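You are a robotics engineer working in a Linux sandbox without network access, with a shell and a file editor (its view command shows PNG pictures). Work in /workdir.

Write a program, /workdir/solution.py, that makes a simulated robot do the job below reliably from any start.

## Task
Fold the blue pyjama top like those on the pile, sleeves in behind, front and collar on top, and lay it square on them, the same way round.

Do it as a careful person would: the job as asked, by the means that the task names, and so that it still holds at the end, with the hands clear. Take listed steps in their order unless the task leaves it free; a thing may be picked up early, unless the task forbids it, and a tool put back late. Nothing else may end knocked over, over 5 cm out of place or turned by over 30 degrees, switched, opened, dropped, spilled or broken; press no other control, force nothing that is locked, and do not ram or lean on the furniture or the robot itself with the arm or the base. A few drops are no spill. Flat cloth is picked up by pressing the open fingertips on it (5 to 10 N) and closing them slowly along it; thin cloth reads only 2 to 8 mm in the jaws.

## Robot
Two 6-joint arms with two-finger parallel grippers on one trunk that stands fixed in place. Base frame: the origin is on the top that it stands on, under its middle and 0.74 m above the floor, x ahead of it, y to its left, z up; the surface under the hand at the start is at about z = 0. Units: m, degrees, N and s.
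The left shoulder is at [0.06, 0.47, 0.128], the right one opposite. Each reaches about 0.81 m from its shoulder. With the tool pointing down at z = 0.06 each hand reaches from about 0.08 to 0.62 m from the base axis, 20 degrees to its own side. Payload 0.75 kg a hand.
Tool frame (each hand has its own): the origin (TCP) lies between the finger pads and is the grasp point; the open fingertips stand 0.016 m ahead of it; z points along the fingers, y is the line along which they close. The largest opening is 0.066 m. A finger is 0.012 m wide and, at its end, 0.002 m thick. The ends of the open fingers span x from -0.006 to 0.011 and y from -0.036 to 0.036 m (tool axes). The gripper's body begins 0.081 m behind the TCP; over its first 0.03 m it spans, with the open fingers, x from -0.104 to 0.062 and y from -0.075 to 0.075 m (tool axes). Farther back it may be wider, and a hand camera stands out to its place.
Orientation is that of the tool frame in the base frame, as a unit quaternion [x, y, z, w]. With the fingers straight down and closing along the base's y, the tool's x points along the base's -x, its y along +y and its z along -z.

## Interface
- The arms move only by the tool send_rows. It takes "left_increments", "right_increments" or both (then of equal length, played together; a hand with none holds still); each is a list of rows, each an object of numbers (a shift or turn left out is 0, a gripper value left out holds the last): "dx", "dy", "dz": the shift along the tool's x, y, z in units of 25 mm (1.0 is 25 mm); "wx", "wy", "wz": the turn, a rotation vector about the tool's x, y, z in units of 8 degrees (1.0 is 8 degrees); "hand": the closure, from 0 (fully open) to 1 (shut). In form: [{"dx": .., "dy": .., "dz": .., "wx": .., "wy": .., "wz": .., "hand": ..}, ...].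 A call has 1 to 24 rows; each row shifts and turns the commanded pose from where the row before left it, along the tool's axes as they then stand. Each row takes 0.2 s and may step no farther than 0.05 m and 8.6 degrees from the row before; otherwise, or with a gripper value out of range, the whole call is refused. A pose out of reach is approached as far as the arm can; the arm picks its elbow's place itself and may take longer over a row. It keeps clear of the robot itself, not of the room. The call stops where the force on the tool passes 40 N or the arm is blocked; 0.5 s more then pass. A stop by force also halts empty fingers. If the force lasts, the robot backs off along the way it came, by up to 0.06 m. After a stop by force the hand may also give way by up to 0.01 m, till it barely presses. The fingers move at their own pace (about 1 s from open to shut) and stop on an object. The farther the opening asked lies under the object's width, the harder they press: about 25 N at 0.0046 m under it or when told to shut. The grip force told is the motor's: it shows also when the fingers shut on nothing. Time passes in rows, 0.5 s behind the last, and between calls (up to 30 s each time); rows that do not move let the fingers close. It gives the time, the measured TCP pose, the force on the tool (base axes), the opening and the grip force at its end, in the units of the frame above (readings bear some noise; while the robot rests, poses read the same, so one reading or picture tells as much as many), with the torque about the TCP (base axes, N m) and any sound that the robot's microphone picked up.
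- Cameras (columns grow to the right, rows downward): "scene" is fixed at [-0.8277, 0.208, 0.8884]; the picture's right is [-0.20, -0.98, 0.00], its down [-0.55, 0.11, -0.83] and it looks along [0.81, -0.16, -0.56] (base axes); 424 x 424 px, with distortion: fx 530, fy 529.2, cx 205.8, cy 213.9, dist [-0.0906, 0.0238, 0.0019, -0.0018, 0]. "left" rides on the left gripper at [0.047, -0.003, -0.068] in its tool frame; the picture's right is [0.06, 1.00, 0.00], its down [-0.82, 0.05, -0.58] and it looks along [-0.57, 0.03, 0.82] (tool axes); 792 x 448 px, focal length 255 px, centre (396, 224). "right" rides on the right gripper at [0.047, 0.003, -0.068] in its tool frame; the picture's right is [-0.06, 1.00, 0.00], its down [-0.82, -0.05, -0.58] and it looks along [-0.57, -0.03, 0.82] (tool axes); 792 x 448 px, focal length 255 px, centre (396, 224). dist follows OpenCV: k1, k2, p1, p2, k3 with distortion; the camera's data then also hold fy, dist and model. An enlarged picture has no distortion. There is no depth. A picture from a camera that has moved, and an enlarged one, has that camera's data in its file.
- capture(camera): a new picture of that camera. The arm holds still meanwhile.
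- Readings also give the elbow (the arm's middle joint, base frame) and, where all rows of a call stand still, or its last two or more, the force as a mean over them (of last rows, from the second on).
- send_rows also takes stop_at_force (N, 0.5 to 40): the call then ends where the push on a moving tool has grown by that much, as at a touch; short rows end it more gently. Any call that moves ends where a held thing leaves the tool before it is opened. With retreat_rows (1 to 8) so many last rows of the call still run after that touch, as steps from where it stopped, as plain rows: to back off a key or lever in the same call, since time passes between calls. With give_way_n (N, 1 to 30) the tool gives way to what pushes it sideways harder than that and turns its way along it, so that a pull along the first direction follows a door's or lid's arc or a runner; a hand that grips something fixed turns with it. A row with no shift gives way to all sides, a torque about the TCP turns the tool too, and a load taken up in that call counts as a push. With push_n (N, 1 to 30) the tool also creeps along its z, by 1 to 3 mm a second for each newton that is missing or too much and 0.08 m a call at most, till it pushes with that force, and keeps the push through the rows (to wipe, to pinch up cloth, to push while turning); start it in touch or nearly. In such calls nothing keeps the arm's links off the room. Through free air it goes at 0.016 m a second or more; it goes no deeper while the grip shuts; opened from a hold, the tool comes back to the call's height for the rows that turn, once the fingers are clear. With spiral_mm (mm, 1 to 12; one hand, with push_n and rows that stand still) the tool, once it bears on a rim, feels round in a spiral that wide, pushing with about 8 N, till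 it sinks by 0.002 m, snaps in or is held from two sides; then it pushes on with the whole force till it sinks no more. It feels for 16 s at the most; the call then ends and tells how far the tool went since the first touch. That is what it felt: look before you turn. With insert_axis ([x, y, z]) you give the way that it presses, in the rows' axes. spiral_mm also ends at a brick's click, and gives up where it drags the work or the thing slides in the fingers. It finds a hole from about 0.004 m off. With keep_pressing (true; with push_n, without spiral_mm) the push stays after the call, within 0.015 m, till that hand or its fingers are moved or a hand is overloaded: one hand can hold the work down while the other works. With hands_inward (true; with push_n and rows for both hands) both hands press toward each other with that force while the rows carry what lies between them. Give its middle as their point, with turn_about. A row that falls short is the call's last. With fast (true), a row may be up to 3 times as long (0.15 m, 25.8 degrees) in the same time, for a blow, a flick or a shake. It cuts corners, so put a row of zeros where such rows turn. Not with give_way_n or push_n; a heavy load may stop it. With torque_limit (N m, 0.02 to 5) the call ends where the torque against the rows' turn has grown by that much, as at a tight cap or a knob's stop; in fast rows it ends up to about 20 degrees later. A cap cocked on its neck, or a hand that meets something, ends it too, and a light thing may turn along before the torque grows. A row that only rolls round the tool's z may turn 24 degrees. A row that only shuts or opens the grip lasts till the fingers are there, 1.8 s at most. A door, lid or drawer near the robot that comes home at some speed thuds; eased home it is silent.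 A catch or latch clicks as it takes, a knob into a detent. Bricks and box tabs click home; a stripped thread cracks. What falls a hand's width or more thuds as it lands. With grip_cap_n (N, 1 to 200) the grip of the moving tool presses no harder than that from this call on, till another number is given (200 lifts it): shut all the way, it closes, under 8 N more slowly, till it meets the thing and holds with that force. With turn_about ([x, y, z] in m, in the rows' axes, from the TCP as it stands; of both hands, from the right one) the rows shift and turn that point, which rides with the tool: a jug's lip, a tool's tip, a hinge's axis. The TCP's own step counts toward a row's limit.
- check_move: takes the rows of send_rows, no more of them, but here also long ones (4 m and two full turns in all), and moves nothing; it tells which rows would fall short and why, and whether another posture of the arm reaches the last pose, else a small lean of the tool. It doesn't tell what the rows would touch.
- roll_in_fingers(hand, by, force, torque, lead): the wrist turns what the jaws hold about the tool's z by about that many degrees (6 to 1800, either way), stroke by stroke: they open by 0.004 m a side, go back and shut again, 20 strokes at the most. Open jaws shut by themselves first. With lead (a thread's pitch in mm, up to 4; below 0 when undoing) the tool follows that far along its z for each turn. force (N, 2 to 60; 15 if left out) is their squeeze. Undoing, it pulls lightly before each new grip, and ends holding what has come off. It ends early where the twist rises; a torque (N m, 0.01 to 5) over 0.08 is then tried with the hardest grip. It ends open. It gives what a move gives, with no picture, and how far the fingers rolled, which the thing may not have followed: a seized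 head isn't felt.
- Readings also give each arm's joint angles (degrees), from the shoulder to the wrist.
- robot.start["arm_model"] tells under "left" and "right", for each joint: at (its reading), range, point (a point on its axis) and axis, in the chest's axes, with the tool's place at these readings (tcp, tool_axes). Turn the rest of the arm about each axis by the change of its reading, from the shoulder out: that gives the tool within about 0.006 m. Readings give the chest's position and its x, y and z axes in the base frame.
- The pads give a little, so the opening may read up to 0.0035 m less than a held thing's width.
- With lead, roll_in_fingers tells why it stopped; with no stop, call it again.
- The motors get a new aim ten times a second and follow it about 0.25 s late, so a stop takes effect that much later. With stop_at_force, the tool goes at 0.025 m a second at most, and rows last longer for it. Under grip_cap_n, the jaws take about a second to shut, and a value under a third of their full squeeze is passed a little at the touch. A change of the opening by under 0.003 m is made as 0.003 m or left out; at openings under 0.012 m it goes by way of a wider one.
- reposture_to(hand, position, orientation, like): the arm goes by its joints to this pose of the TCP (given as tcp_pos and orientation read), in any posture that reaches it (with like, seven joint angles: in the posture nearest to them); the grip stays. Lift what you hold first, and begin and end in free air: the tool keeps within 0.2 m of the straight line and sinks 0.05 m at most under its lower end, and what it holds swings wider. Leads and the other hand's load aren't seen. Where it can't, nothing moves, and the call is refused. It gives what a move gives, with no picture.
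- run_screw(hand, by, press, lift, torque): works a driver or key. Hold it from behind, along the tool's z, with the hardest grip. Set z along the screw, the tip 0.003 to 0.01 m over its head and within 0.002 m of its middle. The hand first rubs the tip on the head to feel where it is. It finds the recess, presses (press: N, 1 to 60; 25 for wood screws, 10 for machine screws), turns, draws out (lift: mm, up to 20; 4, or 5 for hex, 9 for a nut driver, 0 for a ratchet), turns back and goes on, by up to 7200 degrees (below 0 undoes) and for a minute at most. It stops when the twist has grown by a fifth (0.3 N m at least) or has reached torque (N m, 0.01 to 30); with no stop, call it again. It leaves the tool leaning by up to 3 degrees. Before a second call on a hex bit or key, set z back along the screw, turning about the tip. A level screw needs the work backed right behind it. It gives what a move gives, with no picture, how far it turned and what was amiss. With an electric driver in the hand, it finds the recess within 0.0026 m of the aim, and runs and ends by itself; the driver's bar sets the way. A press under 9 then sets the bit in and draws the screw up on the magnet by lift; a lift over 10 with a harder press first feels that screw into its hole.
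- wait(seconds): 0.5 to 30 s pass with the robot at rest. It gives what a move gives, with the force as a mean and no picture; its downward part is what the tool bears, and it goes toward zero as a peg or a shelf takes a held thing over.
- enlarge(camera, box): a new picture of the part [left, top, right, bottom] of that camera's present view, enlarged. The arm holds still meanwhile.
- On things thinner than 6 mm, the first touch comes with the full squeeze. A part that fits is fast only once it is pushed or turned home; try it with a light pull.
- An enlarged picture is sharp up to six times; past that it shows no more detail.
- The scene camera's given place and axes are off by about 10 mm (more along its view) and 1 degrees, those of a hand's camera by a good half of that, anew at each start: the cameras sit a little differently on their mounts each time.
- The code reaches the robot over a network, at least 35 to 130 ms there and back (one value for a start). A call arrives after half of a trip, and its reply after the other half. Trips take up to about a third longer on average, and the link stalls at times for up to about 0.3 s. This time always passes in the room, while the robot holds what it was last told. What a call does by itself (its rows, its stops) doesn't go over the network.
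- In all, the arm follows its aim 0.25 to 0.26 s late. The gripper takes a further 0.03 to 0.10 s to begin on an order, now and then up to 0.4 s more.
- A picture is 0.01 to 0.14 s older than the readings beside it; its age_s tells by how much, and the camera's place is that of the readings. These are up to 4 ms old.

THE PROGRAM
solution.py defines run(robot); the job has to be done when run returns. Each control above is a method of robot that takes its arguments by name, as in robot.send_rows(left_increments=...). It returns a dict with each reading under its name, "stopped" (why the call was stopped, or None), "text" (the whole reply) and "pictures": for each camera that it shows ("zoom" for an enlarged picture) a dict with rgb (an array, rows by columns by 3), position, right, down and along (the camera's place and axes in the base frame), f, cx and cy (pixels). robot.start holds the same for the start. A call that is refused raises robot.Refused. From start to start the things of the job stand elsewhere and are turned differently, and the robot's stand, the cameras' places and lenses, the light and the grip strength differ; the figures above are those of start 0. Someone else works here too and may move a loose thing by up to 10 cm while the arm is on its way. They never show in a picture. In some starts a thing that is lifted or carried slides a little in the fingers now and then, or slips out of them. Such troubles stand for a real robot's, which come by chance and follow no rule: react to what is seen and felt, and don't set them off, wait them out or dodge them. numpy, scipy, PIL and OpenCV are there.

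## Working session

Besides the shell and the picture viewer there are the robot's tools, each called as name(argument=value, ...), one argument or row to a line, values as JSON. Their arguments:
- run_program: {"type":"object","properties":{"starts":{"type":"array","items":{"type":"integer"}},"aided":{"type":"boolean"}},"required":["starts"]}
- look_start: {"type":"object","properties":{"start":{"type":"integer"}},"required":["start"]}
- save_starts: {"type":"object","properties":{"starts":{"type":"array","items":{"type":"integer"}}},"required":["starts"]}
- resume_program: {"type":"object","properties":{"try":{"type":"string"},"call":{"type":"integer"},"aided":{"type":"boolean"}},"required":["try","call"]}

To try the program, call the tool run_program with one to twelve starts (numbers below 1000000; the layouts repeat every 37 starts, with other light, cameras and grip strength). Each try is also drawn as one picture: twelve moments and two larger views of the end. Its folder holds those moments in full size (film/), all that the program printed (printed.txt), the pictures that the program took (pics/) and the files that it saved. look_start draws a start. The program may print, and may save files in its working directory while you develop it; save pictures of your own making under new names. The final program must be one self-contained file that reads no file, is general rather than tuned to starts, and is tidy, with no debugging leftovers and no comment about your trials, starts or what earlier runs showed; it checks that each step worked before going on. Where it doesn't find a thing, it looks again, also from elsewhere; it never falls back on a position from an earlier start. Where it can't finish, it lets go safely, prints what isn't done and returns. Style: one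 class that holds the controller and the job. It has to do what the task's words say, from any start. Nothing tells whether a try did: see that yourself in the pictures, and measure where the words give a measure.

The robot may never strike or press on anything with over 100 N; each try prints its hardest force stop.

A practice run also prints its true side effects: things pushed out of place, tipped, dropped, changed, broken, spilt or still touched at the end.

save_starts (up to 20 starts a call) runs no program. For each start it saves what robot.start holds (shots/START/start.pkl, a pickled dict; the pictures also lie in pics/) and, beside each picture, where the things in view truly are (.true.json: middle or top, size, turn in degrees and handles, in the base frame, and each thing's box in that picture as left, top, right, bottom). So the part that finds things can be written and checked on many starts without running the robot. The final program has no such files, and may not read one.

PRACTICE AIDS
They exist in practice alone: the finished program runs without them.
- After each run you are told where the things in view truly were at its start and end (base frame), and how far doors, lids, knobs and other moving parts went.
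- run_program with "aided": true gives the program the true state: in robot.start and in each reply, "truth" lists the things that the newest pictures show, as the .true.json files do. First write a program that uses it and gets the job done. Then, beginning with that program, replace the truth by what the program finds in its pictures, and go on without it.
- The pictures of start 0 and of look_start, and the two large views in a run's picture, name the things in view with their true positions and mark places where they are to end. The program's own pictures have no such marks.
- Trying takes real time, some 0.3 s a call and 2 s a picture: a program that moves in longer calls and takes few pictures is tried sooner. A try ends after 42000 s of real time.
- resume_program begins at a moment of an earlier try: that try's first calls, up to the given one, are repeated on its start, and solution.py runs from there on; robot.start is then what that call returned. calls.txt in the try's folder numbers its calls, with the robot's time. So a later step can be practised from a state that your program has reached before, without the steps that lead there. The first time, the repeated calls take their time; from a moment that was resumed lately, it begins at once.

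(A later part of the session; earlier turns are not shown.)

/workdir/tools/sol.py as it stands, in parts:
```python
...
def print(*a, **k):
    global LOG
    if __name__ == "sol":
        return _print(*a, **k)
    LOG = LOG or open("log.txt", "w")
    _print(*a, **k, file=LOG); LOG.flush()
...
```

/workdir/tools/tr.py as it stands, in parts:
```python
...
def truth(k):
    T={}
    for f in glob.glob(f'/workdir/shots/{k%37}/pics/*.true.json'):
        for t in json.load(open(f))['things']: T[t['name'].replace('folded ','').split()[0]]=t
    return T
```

View /workdir/v/a.png

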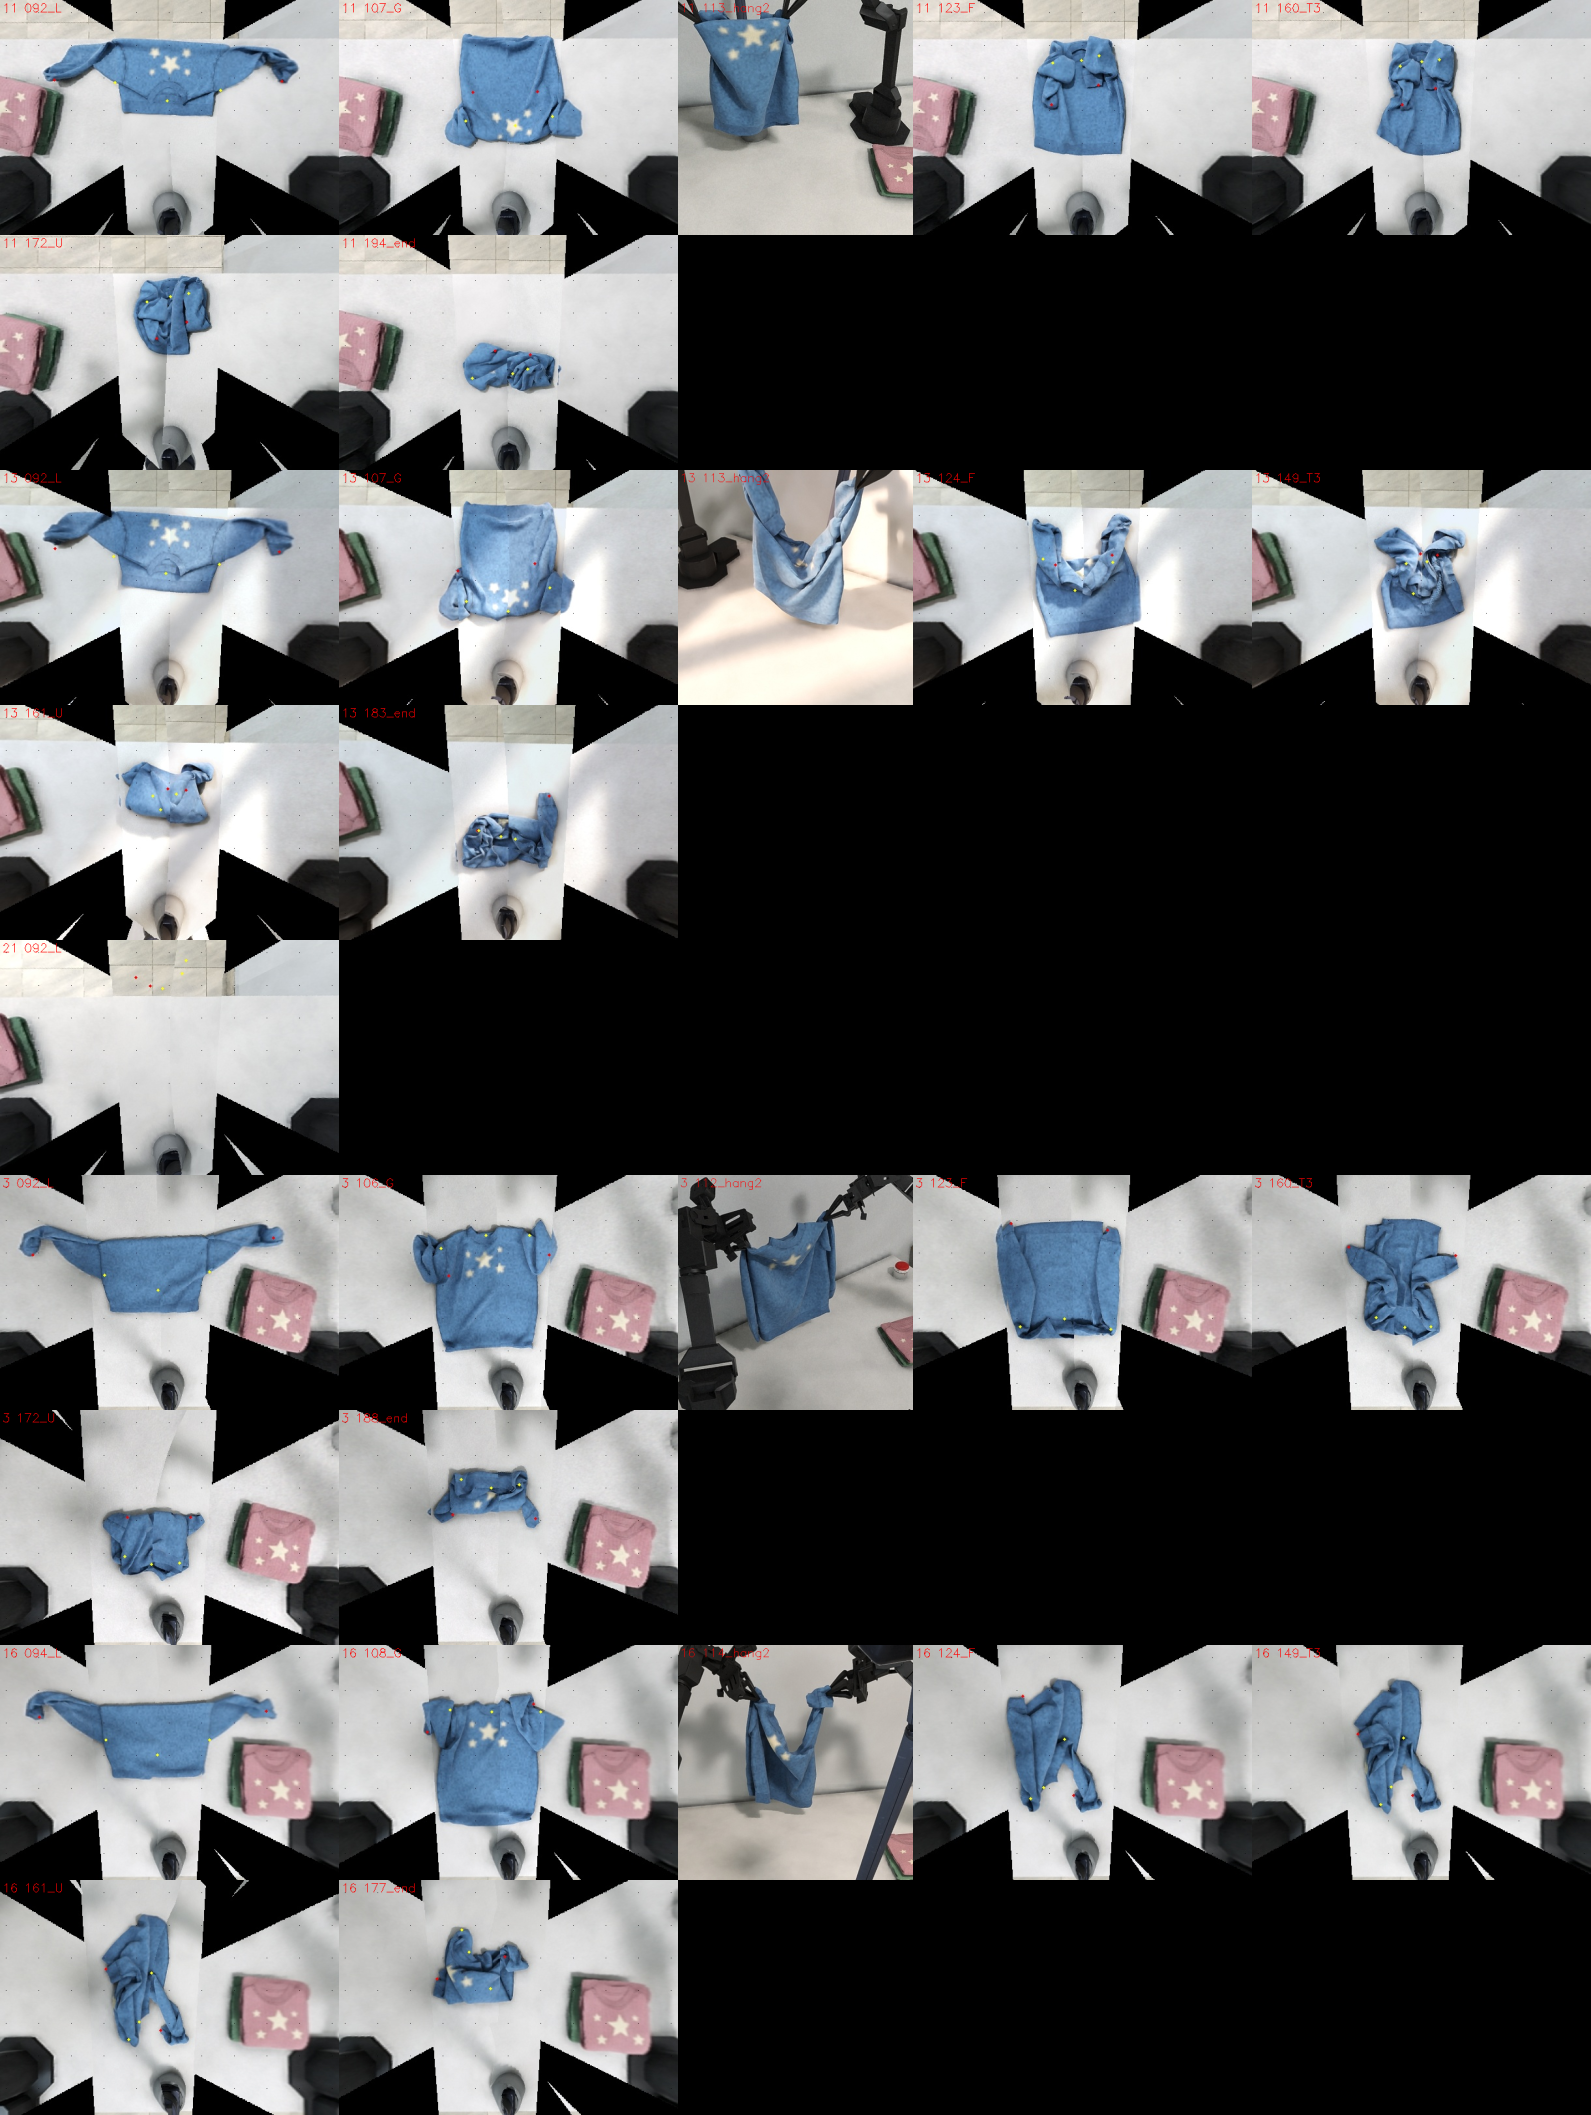

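```bash
cd /workdir && grep -h "^   #" runs/01[0156]_start*/log.txt | sed -E 's/#[0-9]+ //; s/[0-9.-]+/N/g' | cut -c1-200 | sort | uniq -c | sort -rn | head -20; grep -l -i "left the\|slip" runs/0*_start*/log.txt; grep -i "left the\|slip" runs/0*_start*/log.txt | cut -c1-260; cat tools/fake.py tools/tr.py; ls shots/0/pics; cat shots/0/pics/*scene.true.json
```

```text
      6    send_rows ['stop_at_force']: stopped in row N (right hand): the force on the tool changed by as much as was asked; the commanded pose now lies on the row's line, as far along as the tool got
      6    send_rows ['stop_at_force']: stopped in row N (left hand): the force on the tool changed by as much as was asked; the commanded pose now lies on the row's line, as far along as the tool got
      5    send_rows ['push_n']: stopped in row N (right hand): the held thing left the tool; the commanded pose is now the measured one
      5    send_rows ['fast']: left hand out of reach, approached as far as the arm can: row N (row N: the arm would meet the other arm; short by N m and N degrees)
      4    send_rows []: stopped in row N (right hand): the held thing left the tool; the commanded pose is now the measured one
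      3    send_rows []: stopped in row N (left hand): the force on the tool passed its limit at N N (the readings are from after the stop); the commanded pose is now the measured one
      3    send_rows ['push_n']: stopped in row N (left hand): the held thing left the tool; the commanded pose is now the measured one
      2    send_rows []: left hand out of reach, approached as far as the arm can: row N (row N: the arm would meet the robot's body; short by N m and N degrees)
      2    send_rows ['push_n']: stopped in row N (right hand): the force on the tool passed its limit at N N (the readings are from after the stop); the commanded pose is now the measured one
      2    send_rows ['fast']: stopped in row N (right hand): the force on the tool passed its limit at N N (the readings are from after the stop) (hand on the other arm); the commanded pose is now the measur
      2    send_rows ['fast']: stopped in row N (left hand): the arm was blocked; the commanded pose is now the measured one
      1    send_rows []: stopped in row N (left hand): the held thing left the tool; the commanded pose is now the measured one
      1    send_rows []: stopped in row N (left hand): the force on the tool passed its limit at N N (the readings are from after the stop) (hand on the other arm); the commanded pose is now the measured one
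      1    send_rows []: stopped in row N (left hand): the arm was blocked (hand on the other arm); the commanded pose is now the measured one
      1    send_rows []: left hand out of reach, approached as far as the arm can: row N (row N: the arm would meet the other arm; short by N m and N degrees) | right hand out of reach, approached as far as t
      1    send_rows []: left hand out of reach, approached as far as the arm can: row N (row N: the arm would meet the other arm; short by N m and N degrees)
      1    send_rows ['push_n']: stopped in row N (left hand): the force on the tool passed its limit at N N (the readings are from after the stop); the commanded pose is now the measured one
      1    send_rows ['fast']: the right wrist leant on something, up to N N
      1    send_rows ['fast']: stopped in row N (left hand): the force on the tool passed its limit at N N (the readings are from after the stop) (hand on the other arm); the commanded pose is now the measure
      1    send_rows ['fast']: stopped in row N (left hand): the arm was blocked (hand on the other arm); the commanded pose is now the measured one
runs/008_start9/log.txt
runs/009_start0/log.txt
runs/009_start11/log.txt
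runs/009_start15/log.txt
runs/009_start19/log.txt
runs/009_start25/log.txt
runs/009_start30/log.txt
runs/010_start16/log.txt
runs/010_start6/log.txt
runs/011_start11/log.txt
runs/015_start102/log.txt
runs/015_start106/log.txt
runs/015_start78/log.txt
runs/015_start81/log.txt
runs/015_start87/log.txt
runs/015_start90/log.txt
runs/016_start120/log.txt
runs/008_start9/log.txt:   #79 send_rows ['push_n']: stopped in row 9 (left hand): the held thing left the tool; the commanded pose is now the measured one
runs/009_start0/log.txt:   #116 send_rows []: stops so far: 1, the hardest at 52 N | stopped in row 4 (left hand): the held thing left the tool; the commanded pose is now the measured one
runs/009_start11/log.txt:   #81 send_rows ['push_n']: stopped in row 8 (left hand): the held thing left the tool; the commanded pose is now the measured one
runs/009_start15/log.txt:   #82 send_rows ['push_n']: stopped in row 8 (left hand): the held thing left the tool; the commanded pose is now the measured one
runs/009_start19/log.txt:   #82 send_rows ['push_n']: stopped in row 7 (right hand): the held thing left the tool; the commanded pose is now the measured one
runs/009_start25/log.txt:   #82 send_rows ['push_n']: stopped in row 7 (left hand): the held thing left the tool; the commanded pose is now the measured one
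runs/009_start30/log.txt:   #81 send_rows ['push_n']: stopped in row 7 (left hand): the held thing left the tool; the commanded pose is now the measured one
runs/010_start16/log.txt:   #82 send_rows ['push_n']: stopped in row 6 (right hand): the held thing left the tool; the commanded pose is now the measured one
runs/010_start6/log.txt:   #82 send_rows ['push_n']: stopped in row 6 (right hand): the held thing left the tool; the commanded pose is now the measured one
runs/011_start11/log.txt:   #81 send_rows ['push_n']: stopped in row 6 (left hand): the held thing left the tool; the commanded pose is now the measured one
runs/015_start102/log.txt:   #120 send_rows ['push_n']: stopped in row 6 (right hand): the held thing left the tool; the commanded pose is now the measured one
runs/015_start102/log.txt:   #135 send_rows []: stopped in row 5 (right hand): the held thing left the tool; the commanded pose is now the measured one
runs/015_start106/log.txt:   #139 send_rows []: stopped in row 1 (left hand): the held thing left the tool; the commanded pose is now the measured one
runs/015_start78/log.txt:   #130 send_rows []: stopped in row 1 (right hand): the held thing left the tool; the commanded pose is now the measured one
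runs/015_start78/log.txt:   #145 send_rows ['push_n']: stopped in row 6 (right hand): the held thing left the tool; the commanded pose is now the measured one
runs/015_start81/log.txt:   #156 send_rows []: stopped in row 5 (right hand): the held thing left the tool; the commanded pose is now the measured one
runs/015_start87/log.txt:   #81 send_rows ['push_n']: stopped in row 6 (left hand): the held thing left the tool; the commanded pose is now the measured one
runs/015_start87/log.txt:   #178 send_rows ['push_n']: stopped in row 6 (left hand): the held thing left the tool; the commanded pose is now the measured one
runs/015_start90/log.txt:   #159 send_rows []: stopped in row 9 (right hand): the held thing left the tool; the commanded pose is now the measured one
runs/016_start120/log.txt:   #128 send_rows ['push_n']: stopped in row 6 (right hand): the held thing left the tool; the commanded pose is now the measured one
"""Kinematics-only stand-in, to catch reach errors and typos before a real try."""
import sys, pickle, json, glob, os, importlib, numpy as np
sys.path.insert(0, '/workdir/tools')
import sol
from scipy.spatial.transform import Rotation
class Fake:
    class Refused(Exception): pass
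    def __init__(s, k):
        s.start = pickle.load(open(f'/workdir/shots/{k}/start.pkl', 'rb')); T = {}
        for f in glob.glob(f'/workdir/shots/{k}/pics/*.true.json'):
            for t in json.load(open(f))['things']: T[t['name']] = t
        s.start['truth'] = list(T.values()); s.st = dict(s.start); s.st['text'] = ''; s.st['stopped'] = None; s.st['t'] = 0
        s.p = {h: (np.array(s.st[h + '_tcp_pos']), Rotation.from_quat(s.st[h + '_orientation']).as_matrix()) for h in sol.SIDES}; s.warn = set()
    def send_rows(s, fast=False, **kw):
        n = max(len(kw.get(h + '_increments', [])) for h in sol.SIDES); assert 0 < n <= 24
        for i in range(n):
            for h in sol.SIDES:
                if h + '_increments' not in kw: continue
                r = kw[h + '_increments'][i]; p, R = s.p[h]
                d = np.array([r['dx'], r['dy'], r['dz']]) * .025; w = np.array([r['wx'], r['wy'], r['wz']]) * 8
                assert np.linalg.norm(d) <= .05 * (3 if fast else 1) and np.linalg.norm(w) <= 8.6 * (3 if fast else 1), (h, d, w)
                s.p[h] = (p + R @ d, R @ Rotation.from_rotvec(w, degrees=True).as_matrix())
                q = sol.inverse(h, *s.p[h])
                if np.isnan(q).any() or (q < sol.JOINT_MIN - 8).any() or (q > sol.JOINT_MAX + 5).any(): s.warn.add(f'{h} limit t={s.st["t"]:.0f} {s.p[h][0].round(2)} {None if q is None else q.round()}')
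                if 'hand' in r: s.st[h + '_finger_gap'] = max(0.004, .066 * (1 - r['hand']))
        s.st['t'] += .2 * n + .6
        for h in sol.SIDES:
            s.st[h + '_tcp_pos'] = s.p[h][0]; s.st[h + '_orientation'] = Rotation.from_matrix(s.p[h][1]).as_quat()
        return dict(s.st)
    def wait(s, seconds): s.st['t'] += seconds; return dict(s.st)
    def capture(s, camera): return dict(s.st, pictures=s.start['pictures'])
    def enlarge(s, camera, box): return dict(s.st, pictures=dict(zoom=s.start['pictures'][camera]))
import json,glob,numpy as np
def truth(k):
    T={}
    for f in glob.glob(f'/workdir/shots/{k%37}/pics/*.true.json'):
        for t in json.load(open(f))['things']: T[t['name'].replace('folded ','').split()[0]]=t
    return T
000_left.json
000_left.png
000_left.true.json
000_right.json
000_right.png
000_right.true.json
000_scene.json
000_scene.png
000_scene.true.json
{"time_s": 0.0, "things": [{"name": "blue pyjama top", "centre": [0.176, 0.142, 0.028], "corners": [[0.087, 0.156, 0.032], [0.201, 0.021, 0.035], [0.262, 0.106, 0.01], [0.149, 0.261, 0.011]], "top_z": 0.102, "own_corners": [[0.2, 0.235, 0.004], [0.214, 0.025, 0.002], [0.168, 0.127, 0.001], [0.153, 0.139, 0.001]], "lies_open": 0.16, "neck": [0.245, 0.11, 0.002], "box": [111, 237, 205, 304]}, {"name": "dial", "centre": [0.548, -0.64, 0.048], "moves": "turns", "axis": [0.0, 0.0, -1.0], "pivot": [0.548, -0.64, 0.039], "now": 0.0, "shut_open": [0.0, 355.0], "box": [371, 159, 391, 173]}, {"name": "kitchen timer", "centre": [0.548, -0.64, 0.017], "size": [0.062, 0.062, 0.034], "yaw": -105.0, "tilt": 0, "foot_top_z": [0.0, 0.035], "box": [369, 168, 390, 182]}, {"name": "folded pink pyjama top", "centre": [0.159, -0.26, 0.039], "size": [0.203, 0.204, 0.026], "yaw": -100.0, "tilt": 0, "foot_top_z":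 [0.026, 0.052], "box": [274, 232, 350, 282]}, {"name": "folded green pyjama top", "centre": [0.171, -0.25, 0.013], "size": [0.203, 0.204, 0.026], "yaw": -103.0, "tilt": 0, "foot_top_z": [-0.002, 0.028], "box": [272, 237, 344, 288]}]}
```

```bash
cd /workdir && cat > /tmp/a.py <<'E'
import sys; sys.path.insert(0,'/workdir/tools')
from tr import truth
import numpy as np, cv2
im=np.full((7*270,6*320,3),255,'u1')
for k in range(37):
    T=truth(k); p=T['pink']; b=T['blue']; s=np.sign(p['centre'][1])
    c=np.array(b['own_corners'])[:2,:2]
    print(k,'AB'[int(s<0)],np.round(p['centre'][:2],2),p['yaw'],'heap',np.round(b['centre'][:2],2),c.round(2).tolist(),[n for n in T if n not in('pink','blue','green')])
    o=np.array([k%6*320+160,k//6*270+220]); P=lambda q:tuple((o+np.array([-q[1],-q[0]])*250).astype(int).tolist())
    a=np.radians(p['yaw']); R=np.array([[np.cos(a),-np.sin(a)],[np.sin(a),np.cos(a)]])
    cv2.polylines(im,[np.array([P(p['centre'][:2]+R@q) for q in np.array([[1,1],[1,-1],[-1,-1],[-1,1]])*.1])],1,(200,0,200),2)
    cv2.circle(im,P(p['centre'][:2]+R@[0,.08]),4,(200,0,200),-1)
    cv2.polylines(im,[np.array([P(q) for q in b['corners']])],1,(255,0,0),2)
    for q,col in zip(c,((0,0,255),(0,150,0))): cv2.circle(im,P(q),4,col,-1)
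    for q,r in (((0,0),.055),((.06,.47),.117),((.06,-.47),.117)): cv2.circle(im,P(q),int(r*250),(0,0,0),1)
    cv2.putText(im,str(k),P((.6,.5)),0,.7,(0,0,0),2)
cv2.imwrite('/workdir/v/a.png',im)
E
python3 /tmp/a.py
```

```text
0 B [ 0.16 -0.26] -100.0 heap [0.18 0.14] [[0.2, 0.24], [0.21, 0.02]] ['dial', 'kitchen']
1 A [0.29 0.27] 69.0 heap [ 0.33 -0.18] [[0.32, -0.27], [0.29, -0.06]] []
2 A [0.23 0.28] 74.0 heap [ 0.18 -0.13] [[0.2, -0.22], [0.1, -0.04]] []
3 B [ 0.23 -0.3 ] -103.0 heap [0.18 0.21] [[0.15, 0.3], [0.27, 0.13]] ['dial', 'kitchen']
4 A [0.13 0.21] 82.0 heap [ 0.19 -0.16] [[0.16, -0.25], [0.16, -0.04]] []
5 A [0.2 0.2] 72.0 heap [ 0.14 -0.22] [[0.1, -0.31], [0.12, -0.1]] []
6 B [ 0.24 -0.25] -58.0 heap [0.19 0.23] [[0.19, 0.33], [0.26, 0.13]] ['dial', 'kitchen']
7 A [0.3  0.39] 118.0 heap [ 0.28 -0.08] [[0.29, -0.17], [0.2, 0.02]] []
8 A [0.1  0.21] 87.0 heap [ 0.24 -0.14] [[0.25, -0.24], [0.16, -0.05]] []
9 A [0.2  0.24] 111.0 heap [ 0.27 -0.07] [[0.26, -0.16], [0.22, 0.04]] []
10 B [ 0.21 -0.27] -61.0 heap [0.17 0.05] [[0.2, 0.14], [0.2, -0.07]] ['dial', 'kitchen']
11 A [0.3  0.45] 77.0 heap [0.24 0.09] [[0.22, 0.0], [0.2, 0.21]] []
12 B [ 0.12 -0.23] -92.0 heap [0.09 0.14] [[0.08, 0.24], [0.15, 0.04]] ['dial', 'kitchen']
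13 A [0.32 0.52] 111.0 heap [0.31 0.02] [[0.28, -0.07], [0.27, 0.14]] []
14 A [0.26 0.26] 89.0 heap [ 0.29 -0.14] [[0.28, -0.24], [0.24, -0.03]] []
15 A [0.32 0.32] 122.0 heap [ 0.31 -0.07] [[0.26, -0.16], [0.3, 0.05]] []
16 B [ 0.23 -0.29] -92.0 heap [0.16 0.16] [[0.2, 0.24], [0.16, 0.03]] ['dial', 'kitchen']
17 A [0.17 0.27] 117.0 heap [ 0.26 -0.23] [[0.22, -0.31], [0.26, -0.1]] []
18 B [ 0.14 -0.24] -75.0 heap [0.15 0.18] [[0.16, 0.28], [0.21, 0.07]] ['dial', 'kitchen']
19 B [ 0.25 -0.24] -124.0 heap [0.15 0.18] [[0.15, 0.28], [0.22, 0.08]] ['dial', 'kitchen']
20 A [0.33 0.34] 113.0 heap [ 0.28 -0.15] [[0.25, -0.24], [0.25, -0.03]] []
21 A [0.3  0.52] 107.0 heap [0.28 0.08] [[0.28, -0.01], [0.21, 0.18]] []
22 A [0.16 0.22] 109.0 heap [ 0.15 -0.1 ] [[0.12, -0.19], [0.13, 0.02]] []
23 B [ 0.24 -0.26] -99.0 heap [0.13 0.22] [[0.11, 0.31], [0.22, 0.14]] ['dial', 'kitchen']
24 B [ 0.26 -0.26] -111.0 heap [0.18 0.08] [[0.18, 0.17], [0.24, -0.03]] ['dial', 'kitchen']
25 A [0.33 0.4 ] 59.0 heap [0.3 0. ] [[0.28, -0.09], [0.27, 0.12]] []
26 A [0.3  0.23] 85.0 heap [ 0.19 -0.2 ] [[0.19, -0.29], [0.12, -0.1]] []
27 A [0.14 0.21] 60.0 heap [ 0.3  -0.12] [[0.28, -0.21], [0.26, -0.0]] []
28 A [0.25 0.29] 125.0 heap [ 0.3  -0.11] [[0.3, -0.2], [0.23, -0.0]] []
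29 A [0.28 0.18] 84.0 heap [ 0.24 -0.12] [[0.24, -0.21], [0.17, -0.01]] []
30 A [0.31 0.41] 59.0 heap [ 0.27 -0.01] [[0.26, -0.1], [0.21, 0.1]] []
31 A [0.21 0.24] 64.0 heap [ 0.28 -0.09] [[0.28, -0.19], [0.21, 0.01]] []
32 A [0.32 0.42] 94.0 heap [ 0.26 -0.09] [[0.27, -0.18], [0.19, 0.01]] []
33 A [0.06 0.24] 92.0 heap [ 0.14 -0.13] [[0.1, -0.22], [0.12, -0.01]] []
34 B [ 0.18 -0.26] -104.0 heap [0.18 0.17] [[0.21, 0.27], [0.22, 0.06]] ['dial', 'kitchen']
35 B [ 0.25 -0.14] -64.0 heap [0.15 0.16] [[0.19, 0.25], [0.18, 0.04]] ['dial', 'kitchen']
36 A [0.12 0.23] 93.0 heap [ 0.19 -0.2 ] [[0.14, -0.28], [0.18, -0.07]] []
```

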